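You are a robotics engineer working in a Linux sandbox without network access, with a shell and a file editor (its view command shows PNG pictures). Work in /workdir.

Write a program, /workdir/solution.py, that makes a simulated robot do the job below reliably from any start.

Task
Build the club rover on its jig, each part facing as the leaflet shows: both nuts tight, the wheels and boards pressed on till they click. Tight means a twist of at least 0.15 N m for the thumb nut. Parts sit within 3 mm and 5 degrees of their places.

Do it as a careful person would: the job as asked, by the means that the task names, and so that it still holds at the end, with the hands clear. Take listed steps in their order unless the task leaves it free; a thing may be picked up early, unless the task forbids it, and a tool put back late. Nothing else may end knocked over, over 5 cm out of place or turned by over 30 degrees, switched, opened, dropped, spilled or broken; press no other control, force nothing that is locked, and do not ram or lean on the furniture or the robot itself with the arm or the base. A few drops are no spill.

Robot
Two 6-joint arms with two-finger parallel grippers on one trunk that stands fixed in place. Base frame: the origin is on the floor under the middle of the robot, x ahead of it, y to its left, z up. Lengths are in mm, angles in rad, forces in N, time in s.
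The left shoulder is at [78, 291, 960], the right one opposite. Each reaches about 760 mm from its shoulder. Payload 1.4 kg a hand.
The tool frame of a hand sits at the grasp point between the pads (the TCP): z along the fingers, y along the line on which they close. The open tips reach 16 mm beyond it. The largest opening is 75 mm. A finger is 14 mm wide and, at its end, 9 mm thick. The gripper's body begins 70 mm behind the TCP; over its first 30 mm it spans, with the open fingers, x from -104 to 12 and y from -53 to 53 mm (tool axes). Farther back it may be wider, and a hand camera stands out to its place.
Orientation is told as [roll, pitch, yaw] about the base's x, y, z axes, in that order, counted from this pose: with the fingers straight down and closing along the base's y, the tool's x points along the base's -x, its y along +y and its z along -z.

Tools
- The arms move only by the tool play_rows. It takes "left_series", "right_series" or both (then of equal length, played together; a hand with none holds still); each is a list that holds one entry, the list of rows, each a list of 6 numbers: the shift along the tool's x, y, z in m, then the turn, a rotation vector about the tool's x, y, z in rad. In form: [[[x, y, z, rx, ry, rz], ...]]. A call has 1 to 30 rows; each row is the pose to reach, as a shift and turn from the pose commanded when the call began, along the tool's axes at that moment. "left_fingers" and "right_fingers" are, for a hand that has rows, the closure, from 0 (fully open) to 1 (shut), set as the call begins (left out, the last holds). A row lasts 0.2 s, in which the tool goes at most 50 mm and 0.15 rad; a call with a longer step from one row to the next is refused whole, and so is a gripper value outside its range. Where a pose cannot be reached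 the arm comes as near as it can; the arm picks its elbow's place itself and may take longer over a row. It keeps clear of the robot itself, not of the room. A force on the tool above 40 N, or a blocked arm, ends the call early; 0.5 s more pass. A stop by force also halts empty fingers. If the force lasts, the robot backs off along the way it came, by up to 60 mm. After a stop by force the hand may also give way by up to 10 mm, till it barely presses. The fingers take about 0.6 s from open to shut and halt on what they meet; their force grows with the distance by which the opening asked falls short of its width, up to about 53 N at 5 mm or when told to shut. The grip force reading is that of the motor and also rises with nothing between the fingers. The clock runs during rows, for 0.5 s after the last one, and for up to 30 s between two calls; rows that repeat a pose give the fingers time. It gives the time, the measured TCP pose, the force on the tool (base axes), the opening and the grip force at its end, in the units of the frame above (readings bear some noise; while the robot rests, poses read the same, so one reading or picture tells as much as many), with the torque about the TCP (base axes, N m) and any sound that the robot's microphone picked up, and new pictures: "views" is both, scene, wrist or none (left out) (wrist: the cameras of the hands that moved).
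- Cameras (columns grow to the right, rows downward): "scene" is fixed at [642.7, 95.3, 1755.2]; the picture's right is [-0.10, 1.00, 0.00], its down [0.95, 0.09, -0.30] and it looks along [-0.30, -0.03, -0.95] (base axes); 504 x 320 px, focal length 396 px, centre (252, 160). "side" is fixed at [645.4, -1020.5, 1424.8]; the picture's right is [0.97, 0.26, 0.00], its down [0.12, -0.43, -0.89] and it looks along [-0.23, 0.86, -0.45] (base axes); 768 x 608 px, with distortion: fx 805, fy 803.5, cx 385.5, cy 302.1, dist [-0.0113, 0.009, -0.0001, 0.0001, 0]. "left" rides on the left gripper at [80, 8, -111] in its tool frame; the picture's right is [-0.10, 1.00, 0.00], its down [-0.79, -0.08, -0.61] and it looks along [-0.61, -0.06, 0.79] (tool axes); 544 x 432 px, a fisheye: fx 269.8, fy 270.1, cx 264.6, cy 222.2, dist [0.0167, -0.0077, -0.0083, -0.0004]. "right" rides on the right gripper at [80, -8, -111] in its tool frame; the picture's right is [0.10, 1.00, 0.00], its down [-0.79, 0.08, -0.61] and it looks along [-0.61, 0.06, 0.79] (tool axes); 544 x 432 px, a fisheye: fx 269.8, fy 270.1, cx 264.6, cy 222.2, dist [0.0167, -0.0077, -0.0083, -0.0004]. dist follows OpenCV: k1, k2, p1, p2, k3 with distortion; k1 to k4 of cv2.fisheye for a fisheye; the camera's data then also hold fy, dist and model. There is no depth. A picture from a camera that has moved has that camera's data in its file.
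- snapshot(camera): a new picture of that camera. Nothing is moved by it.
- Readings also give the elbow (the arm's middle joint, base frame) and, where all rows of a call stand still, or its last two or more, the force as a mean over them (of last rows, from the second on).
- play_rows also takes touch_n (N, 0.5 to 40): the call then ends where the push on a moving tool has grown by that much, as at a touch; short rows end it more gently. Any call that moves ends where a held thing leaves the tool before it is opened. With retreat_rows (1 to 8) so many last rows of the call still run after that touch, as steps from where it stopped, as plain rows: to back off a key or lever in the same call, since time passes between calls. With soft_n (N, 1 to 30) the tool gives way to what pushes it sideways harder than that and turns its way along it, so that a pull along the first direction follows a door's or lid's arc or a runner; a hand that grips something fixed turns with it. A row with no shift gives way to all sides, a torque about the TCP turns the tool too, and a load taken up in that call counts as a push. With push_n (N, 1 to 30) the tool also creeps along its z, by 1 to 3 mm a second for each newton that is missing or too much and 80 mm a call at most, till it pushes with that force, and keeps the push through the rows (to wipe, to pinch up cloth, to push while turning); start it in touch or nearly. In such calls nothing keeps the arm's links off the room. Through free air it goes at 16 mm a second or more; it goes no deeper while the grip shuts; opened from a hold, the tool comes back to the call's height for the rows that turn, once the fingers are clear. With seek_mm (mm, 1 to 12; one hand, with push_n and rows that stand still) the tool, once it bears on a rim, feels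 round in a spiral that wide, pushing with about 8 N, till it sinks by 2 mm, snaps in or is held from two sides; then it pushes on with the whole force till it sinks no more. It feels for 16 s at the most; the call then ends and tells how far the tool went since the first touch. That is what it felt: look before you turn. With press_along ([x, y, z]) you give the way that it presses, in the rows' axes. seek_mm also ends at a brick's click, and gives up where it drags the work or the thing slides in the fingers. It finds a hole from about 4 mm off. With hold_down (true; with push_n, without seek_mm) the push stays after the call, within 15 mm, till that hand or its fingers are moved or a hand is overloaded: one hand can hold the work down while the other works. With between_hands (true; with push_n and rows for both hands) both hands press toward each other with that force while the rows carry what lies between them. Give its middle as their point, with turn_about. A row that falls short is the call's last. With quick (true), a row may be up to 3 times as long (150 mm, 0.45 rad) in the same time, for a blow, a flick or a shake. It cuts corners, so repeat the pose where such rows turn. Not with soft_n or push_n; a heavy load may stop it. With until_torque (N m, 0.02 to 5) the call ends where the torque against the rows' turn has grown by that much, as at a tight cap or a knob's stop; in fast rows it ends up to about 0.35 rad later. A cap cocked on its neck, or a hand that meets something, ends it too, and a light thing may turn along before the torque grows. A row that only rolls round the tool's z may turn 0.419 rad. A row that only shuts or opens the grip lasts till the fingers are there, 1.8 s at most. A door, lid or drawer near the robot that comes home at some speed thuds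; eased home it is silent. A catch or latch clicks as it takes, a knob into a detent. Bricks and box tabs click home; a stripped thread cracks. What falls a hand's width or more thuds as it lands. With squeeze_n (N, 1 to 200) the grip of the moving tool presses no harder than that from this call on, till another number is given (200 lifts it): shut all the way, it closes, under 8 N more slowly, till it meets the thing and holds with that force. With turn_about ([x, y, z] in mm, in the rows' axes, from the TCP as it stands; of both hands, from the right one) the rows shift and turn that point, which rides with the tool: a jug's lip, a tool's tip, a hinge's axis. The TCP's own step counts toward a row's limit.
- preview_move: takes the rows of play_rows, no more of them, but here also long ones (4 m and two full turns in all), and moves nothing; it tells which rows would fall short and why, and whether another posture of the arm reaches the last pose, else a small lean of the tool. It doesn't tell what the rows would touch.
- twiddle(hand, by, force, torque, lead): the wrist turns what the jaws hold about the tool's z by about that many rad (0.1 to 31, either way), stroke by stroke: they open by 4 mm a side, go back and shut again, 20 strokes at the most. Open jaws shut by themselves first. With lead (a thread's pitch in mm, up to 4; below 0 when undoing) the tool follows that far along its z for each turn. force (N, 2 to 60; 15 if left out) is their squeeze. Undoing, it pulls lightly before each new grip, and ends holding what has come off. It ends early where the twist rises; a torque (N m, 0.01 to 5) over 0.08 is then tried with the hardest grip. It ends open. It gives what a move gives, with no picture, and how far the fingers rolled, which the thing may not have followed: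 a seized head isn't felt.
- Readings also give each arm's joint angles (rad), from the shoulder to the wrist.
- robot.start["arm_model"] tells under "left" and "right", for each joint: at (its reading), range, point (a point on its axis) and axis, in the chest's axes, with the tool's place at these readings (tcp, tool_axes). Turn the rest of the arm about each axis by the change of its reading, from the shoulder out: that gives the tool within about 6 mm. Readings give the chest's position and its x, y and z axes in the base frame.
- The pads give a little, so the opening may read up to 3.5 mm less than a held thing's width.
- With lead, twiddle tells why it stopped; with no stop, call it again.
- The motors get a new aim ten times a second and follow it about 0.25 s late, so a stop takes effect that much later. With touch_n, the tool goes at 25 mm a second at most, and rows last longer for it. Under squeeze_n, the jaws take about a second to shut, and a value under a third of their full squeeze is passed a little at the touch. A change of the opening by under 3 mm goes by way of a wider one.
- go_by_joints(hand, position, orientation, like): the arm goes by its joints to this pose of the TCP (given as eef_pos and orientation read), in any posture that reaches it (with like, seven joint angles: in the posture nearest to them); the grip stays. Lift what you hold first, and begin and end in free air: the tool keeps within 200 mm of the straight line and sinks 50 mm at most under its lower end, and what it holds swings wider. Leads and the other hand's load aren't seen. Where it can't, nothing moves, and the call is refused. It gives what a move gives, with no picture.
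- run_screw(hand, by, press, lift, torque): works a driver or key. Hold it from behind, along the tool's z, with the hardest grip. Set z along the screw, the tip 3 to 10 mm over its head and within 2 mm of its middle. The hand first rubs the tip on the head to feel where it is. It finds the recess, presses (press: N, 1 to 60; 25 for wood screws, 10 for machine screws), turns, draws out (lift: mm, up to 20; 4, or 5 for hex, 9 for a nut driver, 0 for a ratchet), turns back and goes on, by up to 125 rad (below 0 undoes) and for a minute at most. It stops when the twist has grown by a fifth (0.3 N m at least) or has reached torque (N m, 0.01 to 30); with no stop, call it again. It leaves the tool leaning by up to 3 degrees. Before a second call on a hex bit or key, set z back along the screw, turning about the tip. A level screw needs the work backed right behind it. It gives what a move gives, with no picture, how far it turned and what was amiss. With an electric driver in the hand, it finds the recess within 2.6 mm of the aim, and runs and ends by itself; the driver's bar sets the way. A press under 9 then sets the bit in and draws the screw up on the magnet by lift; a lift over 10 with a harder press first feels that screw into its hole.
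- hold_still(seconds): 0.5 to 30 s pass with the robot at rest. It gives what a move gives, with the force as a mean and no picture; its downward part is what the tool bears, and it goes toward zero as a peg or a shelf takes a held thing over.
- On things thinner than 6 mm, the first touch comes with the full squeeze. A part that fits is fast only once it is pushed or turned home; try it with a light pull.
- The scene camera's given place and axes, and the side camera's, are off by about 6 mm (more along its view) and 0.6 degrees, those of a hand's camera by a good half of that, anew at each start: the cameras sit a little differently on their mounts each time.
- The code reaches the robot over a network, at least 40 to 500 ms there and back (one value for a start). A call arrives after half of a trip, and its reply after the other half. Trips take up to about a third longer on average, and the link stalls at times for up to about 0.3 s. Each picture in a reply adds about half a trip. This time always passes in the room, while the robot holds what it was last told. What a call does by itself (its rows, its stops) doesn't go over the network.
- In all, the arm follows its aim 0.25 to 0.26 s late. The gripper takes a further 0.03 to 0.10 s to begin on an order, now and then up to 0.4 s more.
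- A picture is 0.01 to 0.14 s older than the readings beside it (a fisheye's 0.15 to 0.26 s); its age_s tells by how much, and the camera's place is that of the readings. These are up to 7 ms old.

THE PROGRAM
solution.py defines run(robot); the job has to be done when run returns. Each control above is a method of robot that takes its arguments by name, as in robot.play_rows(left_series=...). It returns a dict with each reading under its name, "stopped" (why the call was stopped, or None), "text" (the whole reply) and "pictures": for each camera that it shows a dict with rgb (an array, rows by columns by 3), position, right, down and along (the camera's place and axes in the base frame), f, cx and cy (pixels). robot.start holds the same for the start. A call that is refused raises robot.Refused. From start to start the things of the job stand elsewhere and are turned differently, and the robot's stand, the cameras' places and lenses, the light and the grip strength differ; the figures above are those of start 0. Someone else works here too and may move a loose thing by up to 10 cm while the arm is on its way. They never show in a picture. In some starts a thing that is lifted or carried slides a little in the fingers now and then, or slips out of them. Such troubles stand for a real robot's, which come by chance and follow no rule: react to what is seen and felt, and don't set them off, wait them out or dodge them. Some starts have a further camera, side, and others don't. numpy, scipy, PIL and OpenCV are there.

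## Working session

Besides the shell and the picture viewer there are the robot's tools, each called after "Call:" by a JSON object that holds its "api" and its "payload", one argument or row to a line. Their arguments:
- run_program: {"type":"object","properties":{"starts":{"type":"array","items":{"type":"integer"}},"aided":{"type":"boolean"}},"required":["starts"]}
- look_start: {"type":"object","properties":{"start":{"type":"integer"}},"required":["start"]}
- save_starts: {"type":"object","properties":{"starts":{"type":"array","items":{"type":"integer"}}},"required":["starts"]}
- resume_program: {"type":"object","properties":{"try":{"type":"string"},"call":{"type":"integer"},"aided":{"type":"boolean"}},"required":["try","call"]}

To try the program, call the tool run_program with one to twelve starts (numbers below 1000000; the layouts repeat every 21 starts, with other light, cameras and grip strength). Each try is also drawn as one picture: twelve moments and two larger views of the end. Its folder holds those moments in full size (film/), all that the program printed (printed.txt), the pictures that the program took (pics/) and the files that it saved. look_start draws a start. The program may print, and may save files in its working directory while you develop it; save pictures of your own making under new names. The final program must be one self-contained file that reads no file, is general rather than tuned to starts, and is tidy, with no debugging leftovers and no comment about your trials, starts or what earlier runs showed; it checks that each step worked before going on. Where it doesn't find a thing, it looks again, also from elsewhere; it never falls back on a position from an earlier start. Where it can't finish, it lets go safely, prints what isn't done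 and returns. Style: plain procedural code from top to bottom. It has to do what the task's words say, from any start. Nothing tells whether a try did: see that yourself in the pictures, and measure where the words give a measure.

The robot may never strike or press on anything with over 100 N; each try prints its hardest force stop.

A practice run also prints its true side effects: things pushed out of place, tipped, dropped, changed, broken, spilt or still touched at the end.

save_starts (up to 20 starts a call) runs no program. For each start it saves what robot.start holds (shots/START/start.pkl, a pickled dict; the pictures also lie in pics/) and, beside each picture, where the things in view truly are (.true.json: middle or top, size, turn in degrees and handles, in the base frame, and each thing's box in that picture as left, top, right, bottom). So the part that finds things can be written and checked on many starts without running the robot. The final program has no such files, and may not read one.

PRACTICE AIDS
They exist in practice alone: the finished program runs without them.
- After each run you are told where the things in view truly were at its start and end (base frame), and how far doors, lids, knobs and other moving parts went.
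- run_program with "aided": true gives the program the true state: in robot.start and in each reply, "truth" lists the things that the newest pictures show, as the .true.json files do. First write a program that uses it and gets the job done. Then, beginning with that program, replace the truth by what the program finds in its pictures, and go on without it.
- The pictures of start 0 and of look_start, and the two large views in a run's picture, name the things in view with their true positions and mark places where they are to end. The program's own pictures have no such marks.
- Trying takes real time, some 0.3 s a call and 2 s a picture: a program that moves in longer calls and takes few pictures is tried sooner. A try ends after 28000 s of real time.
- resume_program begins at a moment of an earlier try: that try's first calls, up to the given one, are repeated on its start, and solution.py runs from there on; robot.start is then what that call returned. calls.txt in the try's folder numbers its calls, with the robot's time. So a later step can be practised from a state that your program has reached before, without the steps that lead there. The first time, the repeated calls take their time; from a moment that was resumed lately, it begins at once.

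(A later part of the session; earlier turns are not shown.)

```bash
cd /workdir/dev/src; cat j_plan.py g_clear.py
```

```text
# ---------------------------------------------------------------- choosing grasps

def grasps_for(kind):
    if kind.grasps is None:
        kind.grasps = grasps_of(kind.shape, kind.pinches)
    return kind.grasps


def some_grasps(grasps, chosen):
    return Record(poses=grasps.poses[chosen], widths=grasps.widths[chosen], costs=grasps.costs[chosen])


def seat_costs(job, arm, part, grasps, maps):
    """For each grasp the cost of bringing the part into its place, and the part's pose there.

    The part goes the last `drop` mm without the fingers needing room. The clamp's holes allow a slant.
    """
    slants = np.array((0, 4, -4, 8, -8) if part.kind is CLAMP else (0,))
    seats = job.chassis @ shift(-part.way * part.drop) @ part.home @ turn(0, np.radians(slants))[:, None] @ part.kind.turns
    seats = seats.reshape(-1, 4, 4)
    sunk = shift(1.5 * part.way - 2.5 * UP) if part.kind is WHEEL else EYE
    cost = grasp_table(job, arm, grasps, sunk @ seats, maps, 2, -part.way * (part.stroke + 8 - part.drop))[0]
    cost += np.repeat(np.abs(slants) / 8, len(part.kind.turns))[:, None]
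    return cost.min(0), seats[cost.argmin(0)]


def free_spots(job, part, maps):
    """A few well separated spots on the mat where there is room to lay the part down, out of the wheels' way, the best first."""
    free = (maps[1] < MAT + 1) & (maps[0] > MAT - 0.01)
    room = cv2.distanceTransform(free.astype(np.uint8), cv2.DIST_L2, 3)
    spots = np.mgrid[-330:331:10, -140:121:10].reshape(2, -1).T
    spare = room[spots[:, 1] - MAP_CORNER[1], spots[:, 0] - MAP_CORNER[0]] - part.kind.radius
    feet = carry(inverse(job.jig), np.array(list(ARM_FOOT.values())))[:, :2]
    awkward = np.abs(norm(spots[:, None] - feet) - 400)
    spare[(np.abs(spots[:, 0]) < 130 + part.kind.radius) & (spots[:, 1] > 25 - part.kind.radius)] = 0
    cost = np.where(spare > 4, awkward.min(1) / 100 + awkward.max(1) / 200 - np.minimum(spare, 30) / 20, np.inf)
    chosen = []
    while np.isfinite(cost.min()) and len(chosen) < 4:
        chosen.append(spots[cost.argmin()])
        cost[norm(spots - chosen[-1]) < 90] = np.inf
    return chosen


def set_downs(job, part, maps):
    """Poses in which the part may be laid down on the way, each with a cost for the chance that it topples."""
    for spot in free_spots(job, part, maps):
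        for rest in part.kind.rests:
            if rest.tipping > 9:
                round_on_top = part.kind.round_about is not None and abs(rest.pose[2, part.kind.round_about]) > 0.9
                for yaw in range(0, 1 if round_on_top else 360, 30):
                    yield shift(*spot, MAT) @ turn(2, np.radians(yaw)) @ rest.pose, 3 + 12 / rest.tipping


def thinned(cost, count):
    """Indices of the cheapest few grasps and of an even choice among the other possible ones."""
    possible = np.flatnonzero(np.isfinite(cost))
    return np.r_[possible[np.argsort(cost[possible])[:count // 4]], possible[::len(possible) // count + 1]]


def meeting_poses(job):
    """Poses of a part, turned every way, low over the bench between the two arms."""
    poses = np.tile(EYE, (1500, 1, 1))
    poses[:, :3, :3] = Rotation.random(len(poses), random_state=0).as_matrix()
    poses[:, :3, 3] = carry(inverse(job.jig), np.array([(420, 0, 880), (480, 0, 890), (390, 0, 900)]))[np.arange(len(poses)) % 3]
    return poses


def hands_apart(giving, width, takings, widths):
    """The least distance between a gripper on a part and another one at each of these grasps, also while that one comes."""
    space = np.zeros(len(takings))
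    for other in np.unique(widths):
        points = np.r_[pad_points(other + 10)[::2], pad_points(other, False)[:40], body_points(other + 10)[::2]]
        poses = inverse(giving) @ takings[widths == other]
        poses = np.float32([poses, shift(0, 0, 14) @ poses, poses @ shift(0, 0, -14)])
        space[widths == other] = distance_to_gripper(carry(poses, np.float32(points)), width).min((0, 2))
    return space


def meeting_room(job, arm, tools):
    """The room that an arm has to its limits at these poses in the air and on the way to them."""
    room = np.minimum(solve(job, arm, tools)[1], solve(job, arm, tools @ shift(0, 0, -STANDOFF - 20))[1])
    return np.where(tools[..., 2, 2] < 0.1, room, 0)


def meeting_ease(job, giver, giving, taking, poses, maps):
    """How well two hands can hold a part at each of these poses: the least of their margins, 1 being ample."""
    taker = job.arms[OTHER[giver.hand]]
    holds = (giver, poses @ giving), (taker, poses @ taking)
    q, other_q = [solve(job, arm, tools)[0] for arm, tools in holds]
    margins = [meeting_room(job, arm, tools) / 0.6 for arm, tools in holds]
    margins += [clearance(maps[2], tools, body_points(40)[::2]) / 70 for _, tools in holds]
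    margins += [arms_apart(job, giver, q, other_q, ARM_BALLS) / 70, arms_apart(job, taker, other_q, q, ARM_BALLS) / 70]
    return np.min(margins, 0)


def best_meeting(job, giver, giving, taking, pose, maps):
    random = np.random.default_rng(0)
    for size in np.geomspace(1, 0.3, 6):
        steps = random.normal(0, size, (100, 6)) * (25, 25, 25, 0.15, 0.15, 0.15)
        tried = pose @ np.array([EYE] + [from_step(step) for step in steps])
        ease = meeting_ease(job, giver, giving, taking, tried, maps)
        pose = tried[(np.minimum(ease, 0.9) - tried[:, 2, 3] / 600).argmax()]
    return pose


def hand_overs(job, giver, grasps, givings, to_go, maps):
    """For grasps of one hand, the cheapest way on by the other hand: cost, the other's grasp, and where they meet."""
    meetings, takings = meeting_poses(job), np.unique(thinned(to_go, 50))
    taken = some_grasps(grasps, takings)
    their_room = meeting_room(job, job.arms[OTHER[giver.hand]], meetings[:, None] @ taken.poses)
    for index in givings if len(takings) else ():
        giving = grasps.poses[index]
        room = np.minimum(meeting_room(job, giver, meetings @ giving)[:, None], their_room)
        space = hands_apart(giving, grasps.widths[index], taken.poses, taken.widths)
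        cost = to_go[takings] + 2 * taken.poses[:, :3, 2] @ giving[:3, 2] + np.maximum(9 - space, 0) / 2 + 0.4 / np.maximum(room.max(0), 0.1)
        cost[(space < 2) | (room.max(0) < 0.15)] = np.inf
        for choice in np.argsort(cost)[:min(3, np.isfinite(cost).sum())]:
            poses = meetings[np.argsort(-room[:, choice])[:8]]
            ease = meeting_ease(job, giver, giving, taken.poses[choice], poses, maps)
            if ease.max() > 0.25:
                yield index, cost[choice] + 4, takings[choice], poses[ease.argmax()]
                break


def for_both_arms(job, costs, *arguments):
    """A table of costs and one of poses, a row for each arm."""
    return map(np.array, zip(*[costs(job, arm, *arguments) for arm in job.arms.values()]))


def plan_move(job, part):
    """The next move with a part: which arm takes it how, who takes it over, and where it goes. None if there is none.

    The move is final if it ends at the part's place. Otherwise the part is laid down to be grasped anew.
    """
    maps, grasps, turns = height_map(job, [part]), grasps_for(part.kind), part.kind.turns
    takes, lying = for_both_arms(job, grasp_costs, grasps, part.pose @ turns, maps)
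    to_go, goals = for_both_arms(job, seat_costs, part, grasps, maps)
    takes += np.random.default_rng(part.tries).random(takes.shape) * min(part.tries, 3) * 0.4
    final, passed_to = np.ones(to_go.shape, bool), np.full(to_go.shape, -1)
    if (takes + to_go).min() > 7.5 and np.isfinite(takes).any():
        chosen = np.unique(np.concatenate([thinned(cost, 70) for cost in (*takes, *to_go, grasps.costs)]))
        grasps = some_grasps(grasps, chosen)
        takes, lying, to_go, goals, final, passed_to = [table[:, chosen] for table in (takes, lying, to_go, goals, final, passed_to)]
        stops = [(*for_both_arms(job, grasp_costs, grasps, pose @ turns, maps), risk) for pose, risk in set_downs(job, part, maps)]
        direct, seats = to_go.copy(), goals.copy()
        for givings in (takes + np.inf, takes, np.min([takes] + [stop[0] for stop in stops], 0)):
            for hand, arm in enumerate(job.arms.values()):
                for index, cost, taking, pose in hand_overs(job, arm, grasps, np.unique(thinned(givings[hand], 60)), direct[1 - hand], maps):
                    if cost < to_go[hand, index]:
                        to_go[hand, index], goals[hand, index], passed_to[hand, index] = cost, pose, taking
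            for cost, poses, risk in stops * 3:
                through = cost + (cost + to_go).min() + risk
                better = through < to_go
                to_go[better], goals[better], final[better], passed_to[better] = through[better], poses[better], False, -1
            if (takes + to_go).min() < 12:
                break
    hand, index = np.unravel_index((takes + to_go).argmin(), takes.shape)
    if not np.isfinite(to_go[hand, index]) or takes[hand, index] > 4.5:
        return None
    move = Record(arm=job.arms[HANDS[hand]], grasp=grasps.poses[index], width=grasps.widths[index], start=lying[hand, index],
                  goal=goals[hand, index], final=final[hand, index], taker=None, true=None)
    move.cost = (takes + to_go).min()  #dbg
    taking = passed_to[hand, index]
    if taking >= 0:
        move.goal = best_meeting(job, move.arm, move.grasp, grasps.poses[taking], move.goal, maps)
        move.taker = Record(arm=job.arms[HANDS[1 - hand]], grasp=grasps.poses[taking], width=grasps.widths[taking], start=move.goal,
                            goal=seats[1 - hand, taking], final=True, true=None)
    return move


# ---------------------------------------------------------------- parts that lie awkwardly

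MOST_SKEW = np.radians(36)


@lru_cache(None)
def close_hull(hand, gap):
    """Points on a gripper's body and on the very barrel of its camera."""
    body, barrel = body_points(gap), rod("grey", 2, (0, 0), (-26, 21), (2, 21), sides=8)
    return np.r_[body[body[:, 0] < 60], carry(shift(80, 8 if hand == "left" else -8, -111) @ turn(1, -0.657), barrel.corners)]


def pinched_span(points, inset):
    """Where points, given in the tool's frame, begin and end between fingers that are taken as `inset` smaller all round."""
    x, y, z = np.moveaxis(points, -1, 0)
    between_fingers = (z < 16 - inset) & (x < 7 - inset) & (x > np.minimum(1.2 * z - 20, -7) + inset)
    return np.where(between_fingers, y, 99).min(1), np.where(between_fingers, y, -99).max(1)


def skin_of(kind):
    return np.float32(np.r_[appearances(kind)[0].reshape(-1, 3)[::53], kind.shape.points[::len(kind.shape.points) // 400 + 1]])


def rim_bite(kind, poses, true_poses, widths):
    """How far within the pads' outline a round part has the two opposite spots where it is to be pinched. Else it squirts out."""
    x, _, z = np.moveaxis(carry(np.float32(inverse(poses)), skin_of(kind)), -1, 0)
    within = np.min([16 - z, 7 - x, 0.7 * (x - np.minimum(1.2 * z - 20, -7))], 0)
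    across = carry(np.float32(inverse(true_poses)), skin_of(kind))[..., 1]
    return np.min([np.where(side * across > np.array(widths)[..., None] / 2 - 0.15, within, -20).max(-1) for side in SIDES], 0)


def rate_askew(job, arm, part, true, skews, maps):
    """For true grasps changed by small steps: the new grasps, their widths, and how many mm they have to spare."""
    poses = np.tile(EYE, (len(skews), 1, 1))
    poses[:, :3, :3], poses[:, :3, 3] = Rotation.from_rotvec(skews[:, 3:]).as_matrix(), skews[:, :3]
    poses = true.poses @ poses
    local = carry(np.float32(inverse(poses)), skin_of(part.kind))
    low, high = pinched_span(local, -2)
    poses[:, :3, 3] += poses[:, :3, 1] * (low + high)[:, None] / 2
    widths, tools = np.clip(np.ceil((high - low) / 2) * 2, 4, 70), part.pose @ poses
    bite = sum(np.clip(np.diff(pinched_span(local, inset), axis=0)[0] - true.widths + 4, -2, 2) for inset in (2, 3.5, 5)) / 2 + 1.5
    if part.kind.round_about is not None:
        bite = np.minimum(bite, rim_bite(part.kind, poses, true.poses, true.widths) - 3.5)
    q, reach = solve(job, arm, np.array([tools, shift(0, 0, 25) @ tools, tools @ shift(0, 0, -STANDOFF)]))
    reach = np.minimum((reach - 0.015) * 70, wrist_room(job, arm, q, maps[1]) - 8).min(0)
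    spare = np.min([bite, reach, 68 - high + low, local[..., 2].min(1) + 38, (MOST_SKEW - norm(skews[:, 3:])) * 40], 0)
    for width in np.unique(widths):
        chosen, gap = widths == width, min(width + 6, 75)
        spare[chosen] = np.min([spare[chosen], clearance(maps[1], tools[chosen], close_hull(arm.hand, gap)) - 1,
                                2 * clearance(maps[0], tools[chosen], pad_points(gap)) + 1], 0)
    return poses, widths, spare


def plan_askew(job, part, maps):
    """A grasp that misses a pinch's direction by some degrees, or None. It serves to lift a part that no true grasp reaches."""
    grasps, random, options = grasps_for(part.kind), np.random.default_rng(part.tries), []
    grasps = Record(poses=(part.kind.turns[:, None] @ grasps.poses).reshape(-1, 4, 4), widths=np.tile(grasps.widths, len(part.kind.turns)))
    downward = np.flatnonzero((part.pose @ grasps.poses)[:, 2, 2] < -0.3)
    for arm in job.arms.values():
        index, skews = random.choice(downward, 5000), np.zeros((5000, 6))
        for size in np.geomspace(1, 0.1, 9):
            skews += random.normal(0, size, skews.shape) * (3, 0, 2, 0.3, 0.15, 0.3)
            true = Record(poses=grasps.poses[index], widths=grasps.widths[index])
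            poses, widths, spare = rate_askew(job, arm, part, true, skews, maps)
            slope = np.abs((part.pose @ poses)[:, 2, 1])
            best = np.argsort(4 * slope + 2 * norm(skews[:, 3:]) + np.maximum(norm(skews[:, :3]) - 5, 0) - spare)[:int(20 + 100 * size)]
            options.append(Record(arm=arm, grasp=poses[best[0]], width=widths[best[0]], start=part.pose, spare=spare[best[0]],
                                  true=Record(grasp=true.poses[best[0]], width=true.widths[best[0]]),
                                  cost=9 - spare[best[0]] + 4 * slope[best[0]] + 2 * norm(skews[best[0], 3:])))
            index, skews = [np.repeat(table[best], 800 // len(best), 0) for table in (index, skews)]
    job.askew = max(options, key=lambda option: option.spare)  #dbg
    return min((option for option in options if option.spare > -2), key=lambda option: option.cost, default=None)


def plan_fetch(job, part):
    """The surest grasp, true or else askew, to lift a part from where it lies, wherever it may go then. None if there is none."""
    maps, grasps = height_map(job, [part]), grasps_for(part.kind)
    costs, lying = for_both_arms(job, grasp_costs, grasps, part.pose @ part.kind.turns, maps, 4)
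    costs += np.random.default_rng(part.tries).random(costs.shape) * min(part.tries, 3) * 0.3
    hand, index = np.unravel_index(costs.argmin(), costs.shape)
    if costs.min() > 4.5:
        return plan_askew(job, part, maps)
    return Record(arm=job.arms[HANDS[hand]], grasp=grasps.poses[index], width=grasps.widths[index], start=lying[hand, index],
                  true=None, cost=costs.min())


# ---------------------------------------------------------------- keeping clear

STANDOFF = 35.0
MAP_CORNER, MAP_SIZE = np.array([-700, -620]), (1400, 1100)
PLATE_FRONT = 178.0
ROBOT_PLATE = model([box("grey", (-200, PLATE_FRONT), 930, (794, 858))] + [
    rod("grey", 2, ARM_FOOT[hand][:2], (858, 130), (1010, 130), sides=8) for hand in HANDS], 50)
STUD_ROOM = model([rod("steel", 2, (side * STUD[0], STUD[1]), (DECK, 13), (STUD_TOP + 1, 13), sides=8) for side in SIDES], 50)
LEAFLET = model([box("paper", 432, (7 * n - 3, 200), (TABLE, TABLE + 12 * n + 12)) for n in range(23)], 50)
WRIST_MOTOR = rod("grey", 0, (0, 74), (-100, 64), (-70, 64), (-40, 64), sides=8)
CLUTTER = model([box("black", (400, 640), (75, 500), (TABLE, 800)), box("black", (-520, -385), (85, 300), (TABLE, 753))], 50)


def heights_of(job, things, without):
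    """Heights of these things and of the parts, a cell a millimetre."""
    things = things + [(part.kind.shape, part.pose) for part in job.parts if part.pose is not None and not any(part is p for p in without)]
    tops = [carry(pose, solid.corners) for shape, pose in things for solid in shape.solids]
    heights = np.full(MAP_SIZE[::-1], TABLE, np.float32)
    for corners in sorted(tops, key=lambda corners: corners[:, 2].max()):
        outline_ = cv2.convexHull(np.round(corners[:, :2] - MAP_CORNER).astype(np.int32))
        cv2.fillConvexPoly(heights, outline_, float(max(TABLE, corners[:, 2].max())))
    return heights


def floor_map(job, without):
    """Heights of what a part may lie on."""
    return heights_of(job, [(job.setting, EYE)], without)


def height_map(job, without=()):
    """Heights of all that a hand must stay above: exactly, with a small margin and with a wider one."""
    things = [(job.setting, EYE), (STUD_ROOM, job.chassis), (CLUTTER, EYE), (ROBOT_PLATE, inverse(job.jig))]
    heights = heights_of(job, things + [(LEAFLET, pose) for pose in job.leaflet], without)
    return [cv2.dilate(heights, np.ones((size, size))) for size in (1, 7, 25)]


def clearance(heights, poses, points):
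    """Least height above the map of points that ride on each pose."""
    places = carry(poses.astype(np.float32), points.astype(np.float32))
    cells = np.clip((places[..., :2] - MAP_CORNER + 0.5).astype(np.int32), 0, np.array(MAP_SIZE) - 1)
    return (places[..., 2] - heights[cells[..., 1], cells[..., 0]]).min(-1)


def wrist_room(job, arm, q, heights):
    """Least height above the map of the wrist's motor, which stands out behind the hand."""
    wrists = stand_pose(job, arm, arm.errors) @ link_poses(arm.hand, q + joint_errors(q, arm.errors))[2]
    return clearance(heights, wrists, WRIST_MOTOR.corners)


def opening_for(width):
    return min(75.0, width + 14)


def reach_cost(job, arm, tools, maps):
    q, room = solve(job, arm, tools)
    room[room > 0] *= wrist_room(job, arm, q[room > 0], maps[1]) > 10
    return np.where(room > 0.035, 0.06 / np.maximum(room, 0.01), np.inf)


def grasp_table(job, arm, grasps, poses, maps, slack, lift):
    """The cost of each grasp on a part at each of these poses (infinite: it can't be had), and the tool's poses.

    The fingers need `slack` of room on each side, and the hand must also reach the pose shifted by `lift`.
    """
    tools = poses[:, None] @ grasps.poses
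    cost = np.where(tools[..., 2, 2] < -0.45, grasps.costs + 1 + tools[..., 2, 2], np.inf)
    for change in (lambda t: t, lambda t: shift(lift) @ t, lambda t: t @ shift(0, 0, -STANDOFF)):
        left = np.isfinite(cost)
        cost[left] += reach_cost(job, arm, change(tools[left]), maps) / 3
    for width in np.unique(grasps.widths):
        for points, tight, wide, need in hand_hull(width, slack):
            left = np.isfinite(cost) & (grasps.widths == width)
            if left.any():
                cost[left] += np.where(clearance(maps[tight], tools[left], points) > need, 0, np.inf)
                left &= np.isfinite(cost)
                cost[left] += np.clip(1 - clearance(maps[wide], tools[left], points) / (4 * need), 0, 1) * 0.7
    return cost, tools


@lru_cache(None)
def hand_hull(width, slack):
    """Points on the gripper's body and on its fingers, each with the maps to check them on and the room they need."""
    gap = min(75, width + 2 * slack)
    return (body_points(gap), 1, 2, 3), (np.r_[pad_points(gap), pad_points(width, False)[:30]], 0, 1, 1)


def grasp_costs(job, arm, grasps, poses, maps, slack=5, lift=(0, 0, 25)):
    """For each grasp its least cost on a part at any of these poses, and the part's pose that gives it."""
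    cost = grasp_table(job, arm, grasps, poses, maps, slack, lift)[0]
    return cost.min(0), poses[cost.argmin(0)]
```

```bash
cd /workdir/dev/src; cat c_parts.py i_find.py l_turn.py; cat ../ex.py ../full.py
```

```text
# ---------------------------------------------------------------- the parts, each in the axes that it has when built in

def battery_solids():
    solids = [box("black", 31.8, 57.6, (-10, -2))] + frame("black", (-15.9, 15.9), (-28.8, 28.8), (-2, 5.3), 1.5)
    for side in SIDES:
        solids += [rod("cell", 1, (side * 7.4, 1.5), (-side * 24.9, 14.4), (side * 12.8, 14.4)),
                   rod("copper", 1, (side * 7.4, 1.5), (side * 12.8, 14.4), (side * 24.9, 14.4))]
    return solids


def bevelled(paint, width, height, bevel, y):
    x, z = width / 2, height / 2
    ring = [(x, z - bevel), (x - bevel, z), (bevel - x, z), (-x, z - bevel)]
    ring += [(-a, -b) for a, b in ring]
    return loft(paint, *[[(a, at, b) for a, b in ring] for at in y])


def motor_solids():
    return [bevelled("yellow", 18.8, 21.8, 1, (-3.7, 32)), box("yellow", 8.6, (-15, -3.7), 21.6),
            bevelled("steel", 15, 18.8, 3.4, (-27, -3.7)), bevelled("black", 16.3, 18.7, 1, (-31.2, -27)),
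            rod("white", 0, (SHAFT_Y, 0), (9.4, 7.5), (15, 7.5), sides=12),
            rod("white", 0, (SHAFT_Y, 0), (15, 4.7), (22.8, 4.7), sides=12)]


def clamp_solids():
    return [box("red", 108, 22, 8)] + [rod("hole", 2, (side * 27.1, 0), (-4.02, 6.3), (4.02, 6.3), sides=12) for side in SIDES]


def nut_solids():
    return [rod("brass", 2, (0, 0), (-2, 22.7), (6.4, 22.7), (7, 21.5), sides=24), rod("brass", 2, (0, 0), (-7, 13), (-2, 13)),
            rod("bore", 2, (0, 0), (-7.02, 5.5), (7.02, 5.5), sides=10)]


def wheel_solids():
    return [rod("black", 0, (0, 0), (-8, 52), (-6, 56), (6, 56), (8, 52), sides=32),
            rod("orange", 0, (0, 0), (0, 41.7), (8.02, 41.7), sides=24), rod("hub", 0, (0, 0), (-8.02, 41.4), (0, 41.4), sides=24)]


def controller_solids():
    solids = [box("green", 43.9, 52, (-1.6, 0)), box("steel", 12.7, (10, 25.5), (0, 9)),
              box("black", 12.9, about(-6.1, 12.9), (0, 1.5)), box("red", about(12, 4.6), about(-18.2, 4.6), (0, 2.8))]
    for side in SIDES:
        x = side * CONTROLLER_SOCKET[0]
        solids += [box("black", about(x, 6.8), 42.5, (-8.6, -1.6)), box("gold", about(x, 0.8), 39, (-14.7, -8.6))]
    return solids


def line_sensor_solids():
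    return [box("maroon", 75.8, 28.7, (-1.6, 0)), box("black", 75.6, (-14, -2.9), (-24.6, -1.6)),
            box("black", 24.2, about(10.7, 6.5), (-8.6, -1.6)), box("gold", 19, about(10.7, 0.8), (-14.7, -8.6))
            ] + [box("trimmer", about(14 * place, 4.7), about(-7.6, 4.7), (0, 2.9)) for place in range(-2, 3)]


def sonar_solids():
    solids = [box("teal", 45.1, 1.6, 21), box("black", 13.6, (-8, 3.5), (-14.6, -10.5)), box("gold", 8.8, 0.8, (-20.8, -14.6)),
              box("black", 26, (0.8, 1.1), 7)]
    for side in SIDES:
        solids += [rod("steel", 1, (side * 13.1, 0), (-12.5, 14.6), (-11.6, 15.8), (-0.8, 15.8)),
                   rod("mesh", 1, (side * 13.1, 0), (-12.52, 12.2), (-12, 12.2))]
    return solids


# The room that a finger takes, in steps: z from and to, back edge, thickness.
FINGER_STEPS = ((5.5, 16, -7, 9), (-13, 5.5, -31, 10), (-30, -13, -52, 17), (-44, -30, -62, 22))


def body_blocks(gap):
    """The room that the fingers' bases, the gripper's body, the wrist and the camera take: x, half width and z of each block."""
    return (((-97, 8), gap / 2 + 24, (-70, -44)), ((-104, 12), max(54, gap / 2 + 24), (-100, -70)), ((-95, 5), 50, (-200, -100)),
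            ((66, 90), 17, (-136, -104)), ((92, 104), 17, (-136, -121)), ((12, 66), 12, (-130, -112)))


def pad_points(gap, outside=True):
    """Points on the bulk of both fingers, or on their inner faces alone, in the tool's frame."""
    points = []
    for start, end, back, thick in FINGER_STEPS:
        for z in np.arange(end, start, -6.2 if end > 0 else -9):
            for x in np.linspace(back, 7, int((7 - back) / (4.6 - min(z, 0) / 8)) + 1):
                points += [(x, side * (gap / 2 + y * thick), z) for side in SIDES for y in ((0, 0.5, 1) if outside else (0,))]
    return np.array(points)


def body_points(gap):
    """Points on the gripper's body, its camera and the wrist, in the tool's frame."""
    points = []
    for x, y, z in body_blocks(gap):
        counts = [int((b - a) / 22) + 2 for a, b in (x, (-y, y), z)]
        grid = np.stack(np.meshgrid(*[np.linspace(0, 1, count) for count in counts]), -1).reshape(-1, 3)
        grid = grid[((grid == 0) | (grid == 1)).any(1)]
        points.append(grid * (x[1] - x[0], 2 * y, z[1] - z[0]) + (x[0], -y, z[0]))
    return np.concatenate(points)


def distance_to_gripper(points, gap):
    """Lower bound of each point's distance from a gripper whose fingers open a little from this gap."""
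    blocks = [(x, (0, y), z) for x, y, z in body_blocks(gap + 8)]
    blocks += [((back, 7), (gap / 2, gap / 2 + thick + 4), (start, end)) for start, end, back, thick in FINGER_STEPS]
    x, y, z = points[..., 0], np.abs(points[..., 1]), points[..., 2]
    return np.min([np.max([np.abs(at - np.mean(span)) - np.ptp(span) / 2 for at, span in zip((x, y, z), block)], 0) for block in blocks], 0)


def grasps_of(shape, pinches):
    """Tool poses in a part's frame, their widths and costs. A pinch is an axis, a width, a cost and spots to hold."""
    poses, widths, costs = [], [], []
    for axis, width, cost, spots in pinches:
        skin = np.r_[pad_points(width + 4.2, False), pad_points(width + 11, False)]
        for rank, spot in enumerate(spots):
            for way in SIDES:
                start = pose_of(np.roll(np.diag([1.0, way, way]), axis - 1, 0), spot)
                for depth in (4, 8, 12):
                    tools = start @ turn(1, np.radians(np.arange(0, 360, 5))) @ shift(0, 0, -depth)
                    tools = tools[distance_to(shape, carry(tools, skin)).min(1) > 1.8]
                    tools = tools[distance_to(shape, carry(tools, body_points(width)[::3])).min(1) > 6]
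                    poses += list(tools)
                    widths += [width] * len(tools)
                    costs += [cost + 0.5 * rank / len(spots) + (depth / 12) ** 2 * 0.5] * len(tools)
    return Record(poses=np.array(poses), widths=np.array(widths), costs=np.array(costs))


def resting_poses(shape, turns):
    """The ways in which a part can lie on a level floor through the origin, each with the angle that tips it over."""
    volumes = np.array([ConvexHull(solid.corners).volume for solid in shape.solids])
    weight_at = volumes @ shape.middles / volumes.sum()
    rests = []
    for plane in np.unique(ConvexHull(shape.corners).equations.round(5), axis=0):
        axes = Rotation.align_vectors([(0, 0, -1)], [plane[:3]])[0].as_matrix()
        height = -(plane[:3] @ weight_at + plane[3])
        pose = pose_of(axes, (0, 0, height)) @ shift(-weight_at)
        corners = carry(pose, shape.corners)
        margin = -ConvexHull(corners[corners[:, 2] < 0.1, :2], qhull_options="QJ").equations[:, 2].max()
        rests.append(Record(pose=pose, tipping=np.degrees(np.arctan2(margin, height))))
    kept = []
    for rest in sorted(rests, key=lambda rest: -rest.tipping):
        if rest.tipping > 1 and all(((other.pose @ turns)[:, 2, :3] @ rest.pose[2, :3]).max() < 0.985 for other in kept):
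            kept.append(rest)
    return kept


def new_kind(name, solids, telling, pinches, turns=(EYE,), round_about=None):
    """`turns` leave the part as it is; a round part may turn freely about one axis."""
    shape = model(solids, 1.5)
    if round_about is not None:
        turns = turn(round_about, np.radians(np.arange(0, 360, 15)))
    return Record(name=name, shape=shape, turns=np.array(turns), round_about=round_about, pinches=pinches, grasps=None,
                  telling=telling.split(), looks=None,
                  rests=resting_poses(shape, np.array(turns)),
                  middle=(shape.corners.min(0) + shape.corners.max(0)) / 2, radius=np.ptp(shape.corners, axis=0).max() / 2)


SHAFT_Y = 20.3
HALF_TURNS = [turn(axis, np.pi) for axis in range(3)]
BATTERY = new_kind("battery holder", battery_solids(), "cell copper",
                   [(0, 32, 0, [(0, y, z) for y in (0, -12, -20, -26) for z in (1, 3)]), (1, 57.5, 0, [(0, 0, 1)])], (EYE, HALF_TURNS[2]))
MOTOR = new_kind("motor", motor_solids(), "yellow",
                 [(0, 18.8, 0, [(0, y, z) for y in (0, -13, -20, -25, -29) for z in (1.5, -2)]), (2, 22.2, 0, [(0, 4, 0)])])
CLAMP = new_kind("clamp", clamp_solids(), "red", [(1, 22, 0, [(x, 0, 0) for x in (0, 12, -12, 44, -44)])], [EYE] + HALF_TURNS)
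NUT = new_kind("thumb nut", nut_solids(), "brass", [(1, 22.7, 0, [(0, 0, 3), (0, 0, 5)])], round_about=2)
WHEEL = new_kind("wheel", wheel_solids(), "black orange", [(1, 56, 0, [(0, 0, 0), (3, 0, 0)]), (0, 16, 2.5, [(0, 0, 24)])], round_about=0)
CONTROLLER = new_kind("controller", controller_solids(), "green",
                      [(0, 43.9, 0, [(0, y, -1) for y in (0, -8, 8, -17, 17)]), (1, 52, 0, [(x, 0, -1) for x in (0, 8, -8, 15, -15)])])
LINE_SENSOR = new_kind("line sensor", line_sensor_solids(), "maroon",
                       [(1, 28.7, 0, [(x, 0, -2) for x in (0, 14, -14, 28, -28)]),
                        (2, 27.5, 0.5, [(x, -8.5, -10.85) for x in (7, -7, 21, -21, 34, -34)])])
SONAR = new_kind("sonar", sonar_solids(), "teal",
                 [(0, 45.1, 0, [(0, -1, 2), (0, -1, 6)]), (1, 13.4, 0, [(x, -5.8, z) for x in (15, -15) for z in (2, 5)]),
                  (2, 21, 0, [(x, -1, 0) for x in (17, -17, 20, -20)]), (2, 15.8, 0.3, [(x, y, 0) for x in (14, -14) for y in (-9, -11)])])


def new_parts():
    """The parts in the leaflet's order, each with its place, the way that it goes in and how far."""
    def part(kind, home, stroke, drop, sink=2.6, forces=(2,), way=(0, 0, -1), side=0, plug=(0, 0, 0), foot=None):
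        return Record(kind=kind, name={-1: "left ", 0: "", 1: "right "}[side] + kind.name, home=home, stroke=stroke, drop=drop,
                      sink=sink, forces=forces, way=np.array(way, float), side=side, plug=np.array(plug, float), foot=foot,
                      clicks=len(forces) > 1, pose=None, spot=None, views=[], plain=False,
                      done=False, fast=False, turns=0, tries=0)
    axle, board = DECK + 11.2, SOCKET_TOP + 8.6
    parts = [part(BATTERY, shift(*BATTERY_BAY, DECK + 10), 5.5, 2, foot=(16, 29, 10))]
    parts += [part(MOTOR, shift(side * MOTOR_BAY[0], MOTOR_BAY[1], axle) @ turn(1, np.pi * (side < 0)), 5.5, 2, side=side,
                   foot=(9.4, 32.3, 11.2)) for side in SIDES]
    parts += [part(CLAMP, shift(0, STUD[1], DECK + 26.4), 18, 7)]
    parts += [part(NUT, shift(side * STUD[0], STUD[1], DECK + 37.4), 10, 4, side=side) for side in SIDES]
    parts += [part(WHEEL, shift(side * 70.0, MOTOR_BAY[1] + SHAFT_Y, axle) @ turn(2, np.pi * (side < 0)), 7, 0, 4, (2, 3.5, 5, 7),
                   (-side, 0, 0), side)
              for side in SIDES]
    parts += [part(CONTROLLER, shift(0, CONTROLLER_SOCKET[1], board), 6, 2, forces=(2, 4, 7, 10), plug=(0, 0, -14)),
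              part(LINE_SENSOR, shift(0, LINE_SOCKET[1] - 10.7, board), 6, 2, forces=(2, 4, 7, 10), plug=(0, 10.7, -14)),
              part(SONAR, shift(*SONAR_SOCKET, SOCKET_TOP + 14.6), 6, 0, -1.5, (4, 7.5, 10.5, 13), plug=(0, 0, -20.8))]
    return parts


# ---------------------------------------------------------------- finding the parts

def surroundings(job, part):
    return [(job.setting, EYE)] + known_parts(job, part)


def hands_seen_from(job, view):
    """The view, with the robot's own stand and other gripper among the things that may hide something."""
    other = job.arms[OTHER[view.hand]]
    view.near = view.near[:1] + [(gripper(other.gap), actual(job, other)), (ROBOT_PLATE, inverse(job.jig))]
    return view


def refit(job, part, pose, views, doubt=(3, 3, 3, 0.08, 0.08, 0.08), reaches=(8, 4, 2)):
    return fit_edges(part.kind.shape, pose, views, surroundings(job, part), doubt, reaches, shift(part.kind.middle))


def refit_widely(job, part, pose, views, far, angle):
    """Fits a part whose pose may be off by about so many mm and rad."""
    random, middle = np.random.default_rng(0), shift(part.kind.middle)
    doubt = np.array([far] * 3 + [angle] * 3)
    best = refit(job, part, pose, views, doubt * 0.7)
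    for step in random.normal(0, 0.7, (14 if best.score < 0.5 else 0, 6)) * doubt:
        found = fit_edges(part.kind.shape, pose @ middle @ from_step(step) @ inverse(middle), views, surroundings(job, part),
                          doubt * 0.7, (8, 4, 2), middle, pose)
        best = found if found.score > 1.03 * best.score else best
    return best


def laid_flat(job, part, pose):
    """The resting pose next to this one if the floor under the part is level, else None."""
    kind = part.kind
    corners = carry(pose, kind.shape.corners)
    floors = corners[:, 2] - clearance(floor_map(job, [part]), pose, kind.shape.corners[:, None])
    low = corners[:, 2] < corners[:, 2].min() + 3
    for rest in kind.rests:
        ups = (rest.pose @ kind.turns)[:, 2, :3]
        up = pose[:3, :3] @ ups[(ups @ pose[2, :3]).argmax()]
        if up[2] > np.cos(np.radians(9)):
            middle = carry(pose, kind.middle)
            flat = shift(middle) @ from_step(np.r_[0, 0, 0, np.cross(up, (0, 0, 1))]) @ shift(-middle) @ pose
            drop = carry(flat, kind.shape.corners)[:, 2].min() - floors[low].max()
            if abs(drop) < 3 and (floors[low] > floors[low].max() - 0.5).mean() > 0.3:
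                return shift(0, 0, -drop) @ flat
    return None


def refit_lying(job, part, pose, views, reaches=(6, 3, 2)):
    """Fits a loose part, flat on the floor if it seems to lie so."""
    found = refit(job, part, pose, views, (2, 2, 1, 0.04, 0.04, 0.04), reaches)
    flat = laid_flat(job, part, found.pose)
    if flat is not None:
        pivot = inverse(flat) @ shift(carry(flat, part.kind.middle))
        lying = fit_edges(part.kind.shape, flat, views, surroundings(job, part), (2, 2, 0.2, 0.001, 0.001, 0.04), (3, 2), pivot)
        if lying.score > 0.88 * found.score:
            return lying
    return found


def refit_held(job, arm, views):
    """Fits the held part, which can hardly move but along the pads. Where it doesn't fit, it may have slid there."""
    def fit(slide):
        grip = from_step(slide) @ arm.grip
        return fit_edges(arm.held.kind.shape, actual(job, arm) @ grip, views, surroundings(job, arm.held),
                         (1.5, 0.6, 1.5, 0.015, 0.06, 0.015), (8, 4, 2), inverse(grip))
    found = fit(np.zeros(6))
    if found.score < 0.4:
        slid = max((fit(np.array([x, 0, z, 0, angle, 0])) for x in (-4, 0, 4) for z in (-1, 4) for angle in (-0.22, 0, 0.22)),
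                   key=lambda found: found.score)
        if slid.score > 1.2 * found.score:
            return slid
    return found


def refit_chassis(job, views):
    """The chassis has some play in the jig; the parts that are built in go with it."""
    found = fit_edges(CHASSIS, job.chassis, views, [(BENCH, EYE)] + known_parts(job), (0.7, 0.7, 0.1, 0.001, 0.001, 0.007), (4, 2), shift(0, 0, DECK))
    if found.score > 0.25:
        for part in job.parts:
            if part.done:
                part.pose = found.pose @ inverse(job.chassis) @ part.pose
        job.chassis = found.pose
        job.setting = model(BENCH.solids + [moved(solid, found.pose) for solid in CHASSIS.solids], 3)
    return found.score


# ---------------------------------------------------------------- tightening a nut

NUT_OPENING, NUT_TWIST = 38.0, 0.22
THREAD_PITCH, THREAD_LENGTH = 0.8, 4.6


def plan_strokes(job, part):
    """The arm and grasp that can turn a nut farthest, with the nut's poses along one clockwise stroke."""
    maps, grasps = height_map(job, [part]), grasps_for(NUT)
    seat = job.chassis @ shift(0, 0, 2.5) @ part.home
    poses, best = seat @ turn(2, -np.radians(np.arange(0, 720, 6))), None
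    for arm in job.arms.values():
        cost, tools = grasp_table(job, arm, grasps, poses[:60], maps, (NUT_OPENING - 22.7) / 2, (0, 0, 6))
        cost, swing = np.r_[cost, cost], np.tile(solve(job, arm, tools)[0][..., 5], (2, 1))
        for length in range(24, 5, -1):
            windows = np.lib.stride_tricks.sliding_window_view(np.arange(120), length)[:60]
            total = cost[windows].mean(1) + cost[windows].max(1) / 2 + 40 / length
            total[np.abs(np.diff(swing[windows], axis=1)).max(1) > 0.5] = np.inf
            first, grasp = np.unravel_index(total.argmin(), total.shape)
            if total[first, grasp] < (best.cost if best else np.inf):
                best = Record(cost=total[first, grasp], arm=arm, grasp=grasps.poses[grasp], poses=poses[windows[first]])
    if best is None:
        raise Trouble(f"no hand can turn the {part.name}")
    return best


def stroke_angles(job, plan):
    """The nut's angle at each row of a stroke: gently at first, and slower where the elbow has to swing."""
    elbow = joints_for(job, plan.arm, plan.poses @ plan.grasp)[:, 2]
    run = np.r_[0, np.cumsum(np.maximum(np.abs(np.diff(elbow)) / 0.11, 0.78))]
    return np.interp(np.r_[0, 0.4, np.linspace(1.1, run[-1], min(int(run[-1]) + 1, 29))], run, np.radians(6) * np.arange(len(run)))


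def stroke(job, arm, plan, height, push):
    """Turns the nut through one stroke and swings the open fingers back. Gives the angle turned, and whether the twist stopped it."""
    angles = stroke_angles(job, plan)
    nuts = shift(0, 0, height) @ job.chassis @ plan.start @ turn(2, -angles)
    q = joints_for(job, arm, nuts @ plan.grasp)
    for attempt in range(4):
        if attempt or np.abs((actual(job, arm) - nuts[0] @ plan.grasp)[:3, 3]).max() > 2.2:
            hover(job, arm, nuts[0] @ plan.grasp, 2.2, 2 + attempt)
        stay(job, arm, 2, 0, squeeze_n=50)
        if 19 < arm.gap < 25:
            break
        print(" miss", arm.gap, end="")  #dbg
        stay(job, arm, 2, NUT_OPENING)
    else:
        raise Trouble("the nut is not between the fingers")
    rows = q + np.linspace(1, 0, len(q))[:, None] * arm.lead + [force_offset(job, arm, row, nuts[0, :3, 3], -push * UP) for row in q]
    reply = play(job, arm, rows[1:], until_torque=NUT_TWIST)
    reached = norm(q - arm.q).argmin()
    print(f" [{np.degrees(angles[reached]):.0f} {wrench(job, arm)[5]:.2f} g{arm.gap} z{(actual(job, arm) - nuts[reached] @ plan.grasp)[2, 3]:.1f}{' STOP' * bool(reply['stopped'])}]", end="")  #dbg
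    back = (q + np.linspace(1, 0, len(q))[:, None] * arm.lead)[:reached:2][::-1]
    play(job, arm, np.r_[[q[reached]] * 2, back, q[:1] + arm.lead], NUT_OPENING, quick=True)
    learn_lead(job, arm, q[0], 0.4)
    return angles[reached], bool(reply["stopped"])


def tighten(job, part):
    """Turns a nut down, stroke by stroke, until it withstands the twist time after time.

    The joints' friction can feign a twist. So it takes more such stops in a row once one has proved false,
    or while the nut can't yet have come down the whole thread.
    """
    plan = plan_strokes(job, part)
    arm, plan.start = plan.arm, inverse(job.chassis) @ plan.poses[0]
    standoff = plan.poses[0] @ plan.grasp @ shift(0, 0, -STANDOFF)
    print("## tighten", arm.hand, show(standoff), len(plan.poses) * 6, "t", job.robot.last["time_s"])  #dbg
    park(job, job.arms[OTHER[arm.hand]])
    travel_to(job, arm, standoff, NUT_OPENING)
    refit_chassis(job, [look(job, arm)])
    creep(job, arm, standoff @ shift(0, 0, STANDOFF - 14))
    turns, withstood, needed, height, part.fast = 0, 0, 2, way_to_go(job, part), False
    while not part.fast and turns < 9:
        left = np.clip(height - 2.3 - THREAD_PITCH * turns, 0, 2.5)
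        angle, stopped = stroke(job, arm, plan, left, 1.5 if turns < 1 and height > 3 else 0.3)
        turns, part.turns = turns + angle / (2 * np.pi), part.turns + angle / (2 * np.pi)
        if withstood and not (stopped and angle < 0.6):
            withstood, needed = 0, min(needed + 1, 7)
        withstood += stopped
        part.fast = withstood >= (needed if part.turns * THREAD_PITCH > THREAD_LENGTH else 7)
    creep(job, arm, standoff, 5)
    print(" TIGHT", round(part.turns, 1), "t", job.robot.last["time_s"])  #dbg
    part.pose = job.chassis @ shift(0, 0, 1) @ part.home
    views = [look(job, arm)]
    views += [view for view in [watch(job, arm, part)] if view]
    refit_chassis(job, views)
    check_place(job, part, views)
# experiment helpers: truth-aided starts and logging
from dv import *
import lib, time
class Spy:
    def __init__(s,r): s.r=r; s.start=r.start; s.Refused=r.Refused; s.last=r.start; s.n=0; s.loud=True
    def __getattr__(s,name):
        def f(**k):
            rep=getattr(s.r,name)(**k); s.n+=1
            if name!='snapshot':
                s.last=rep
                extra=[l for l in rep['text'].split('\n') if l and not l.startswith(('left_','right_','chest','time','stops so far','left joints','right joints','truth'))]
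                if extra and s.loud: print(' >>',s.n,[e[:150] for e in extra],end=' ')
            return rep
        return f
VIEWS=[]
_hv=lib.hand_view
def hv(job,arm,p):
    v=_hv(job,arm,p); v.tool=actual(job,arm); v.gap=arm.gap; v.q=arm.q; v.call=job.robot.n; v.ogap=job.arms[OTHER[arm.hand]].gap; v.chassis=job.chassis; v.parts=[(p.name,p.pose) for p in job.parts]; VIEWS.append(v); return v
lib.hand_view=hv
def slim(v):
    return Record(**{**vars(v),'image':None,'rgb':cv2.imencode('.jpg',v.rgb,[cv2.IMWRITE_JPEG_QUALITY,97,cv2.IMWRITE_JPEG_SAMPLING_FACTOR,cv2.IMWRITE_JPEG_SAMPLING_FACTOR_444])[1],'near':[],'nearp':[T for _,T in v.near],'ogap':getattr(v,'ogap',75)})
def fat(v):
    if v.rgb.ndim<3:
        v.rgb=cv2.imdecode(v.rgb,1); P=v.nearp
        v.near=list(zip([gripper(v.gap),gripper(v.ogap),ROBOT_PLATE],P[::2] if len(P) in(2,5) else P))
    set_gain(v,v.gain); return v
def save():
    pickle.dump([slim(v) for v in VIEWS],open('views.pkl','wb'))
def loadviews(run):
    return [fat(v) for v in pickle.load(open(f'/workdir/runs/{run}/views.pkl','rb'))]
NAMES={'battery holder':'battery holder','motor':'gear motor','clamp':'motor clamp','thumb nut':'thumb nut','wheel':'drive wheel','controller':'controller board','line sensor':'line sensor','sonar':'sonar module'}
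def rel(T,H):
    d=to_step(inverse(shift(H[:3,3]))@T@inverse(pose_of(H[:3,:3],(0,0,0)))); return np.r_[d[:3],np.degrees(d[3:])].round(1)
def wrench(job,arm):
    r=job.robot.last; R=job.jig[:3,:3].T; return np.r_[R@np.array(r.get(arm.hand+'_mean force',r[arm.hand+'_wrist_force'])),R@np.array(r[arm.hand+'_wrist_torque'])]
def ckpt(job,name):
    d=dict(leaflet=job.leaflet,jig=job.jig,chassis=job.chassis,setting=job.setting,n=job.robot.n,parts=[{k:[slim(x) for x in v] if k=='views' else v for k,v in vars(p).items() if k in('pose','done','tries','fast','spot','views','plain','origin','turns')} for p in job.parts],
      arms={h:{**vars(a),'held':None if a.held is None else [p is a.held for p in job.parts].index(True)} for h,a in job.arms.items()})
    pickle.dump(d,open(f'ck_{name}.pkl','wb')); print('CKPT',name,job.robot.n,'t',job.robot.last['time_s'])
def restore(robot,run,name):
    d=pickle.load(open(f'/workdir/runs/{run}/ck_{name}.pkl','rb')); job=Record(robot=Spy(robot) if robot else None,heard=[],jig=d['jig'],chassis=d.get('chassis',EYE),setting=d.get('setting',SETTING),parts=new_parts(),arms={},leaflet=d.get('leaflet',[shift(x,184,0) for x in (-40,40)]))
    if robot: job.robot.n=d['n']
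    for p,e in zip(job.parts,d['parts']): vars(p).update(e); p.views=[fat(v) for v in p.views]
    for h,a in d['arms'].items():
        job.arms[h]=Record(**{'lead':np.zeros(6),**a})
        if a['held'] is not None: job.arms[h].held=job.parts[a['held']]
    return job
def layout(robot):
    T=robot.start['truth']; T=T['things'] if isinstance(T,dict) else T
    c=np.array([t['centre'] for t in T if t['name']=='battery holder'][0])
    return int(np.argmin([norm(c-[t['centre'] for t in things(s) if t['name']=='battery holder'][0]) for s in range(21)]))
def show(T):
    z=T[:3,2]; return f"c{'XYZ'[abs(T[:3,1]).argmax()]} t{np.degrees(np.arccos(-z[2])):.0f}@{np.degrees(np.arctan2(z[1],z[0])):.0f}"
lib.rel,lib.show,lib.wrench=rel,show,wrench
def trial(robot,which,first=None,early=True):
    import traceback
    job=first or start_job(Spy(robot))
    try:
        if first is None: look_round(job); ckpt(job,'0'); early and fetch_early(job); ckpt(job,'E')
        for k in which:
            try: build_in(job,job.parts[k])
            except Trouble as e: print('GAVE UP',e); recover(job)
            ckpt(job,str(k+1))
        for arm in job.arms.values():
            with suppress(Trouble): park(job,arm)
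    except Exception: traceback.print_exc(file=sys.stdout)
    save(); print('DONE',[(p.name[:8],p.done) for k,p in enumerate(job.parts) if k in which],'t',job.robot.last['time_s'])
    return job
TRACE=[]
_play=lib.play
def play_(job,arm,path,gap=None,**o):
    import inspect
    try: return _play(job,arm,path,gap,**o)
    finally:
        TRACE.append(Record(n=job.robot.n,t=job.robot.last['time_s'],hand=arm.hand,who='<'.join(f.function for f in inspect.stack(0)[1:4]),actual=actual(job,arm),cmd=commanded(job,arm),
            free=true_tool(job,arm,aimed(arm)-arm.lead),gap=arm.gap,w=wrench(job,arm),rows=len(path),q=arm.q,aim=aimed(arm)))
lib.play=play=play_
_save=save
def save():
    _save(); pickle.dump(TRACE,open('trace.pkl','wb'))
AWK={0:[9,10],1:[9],2:[5],3:[10],5:[5,9],6:[4],8:[10],9:[9,10],10:[8],13:[8,10],14:[8],15:[5,7],16:[0],17:[4],18:[8],20:[8,10]}
def fetchx(robot,which,first=None,rounds=4,early=True):
    import traceback
    job=first or start_job(Spy(robot))
    try:
        if first is None: look_round(job); ckpt(job,'0'); early and fetch_early(job); ckpt(job,'E')
        for k in which:
            part=job.parts[k]
            for n in range(rounds+1):
                try:
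                    locate(job,part); print('AT',part.name,part.pose[:3,3].round(),part.pose[2,:3].round(2),'yaw',np.degrees(np.arctan2(part.pose[1,0],part.pose[0,0])).round())
                    ckpt(job,f'{k}_{n}')
                    m=plan_move(job,part)
                    if m is not None and m.final and m.true is None: print('READY',round(m.cost,1)); break
                    if n<rounds: move_part(job,part)
                except Trouble as e:
                    print(e,'; again'); part.tries+=1; recover(job); lose_sight_of(part)
    except Exception: traceback.print_exc(file=sys.stdout)
    save(); print('DONE t',job.robot.last['time_s'])
    return job
import sys; sys.path.insert(0,'/workdir/dev')
from ex import *
import contextlib
lib.TRIES=7
def run(robot):
    with open('log.txt','w') as f, contextlib.redirect_stdout(f): job=trial(robot,range(11))
    print([p.name for p in job.parts if not p.done])
```

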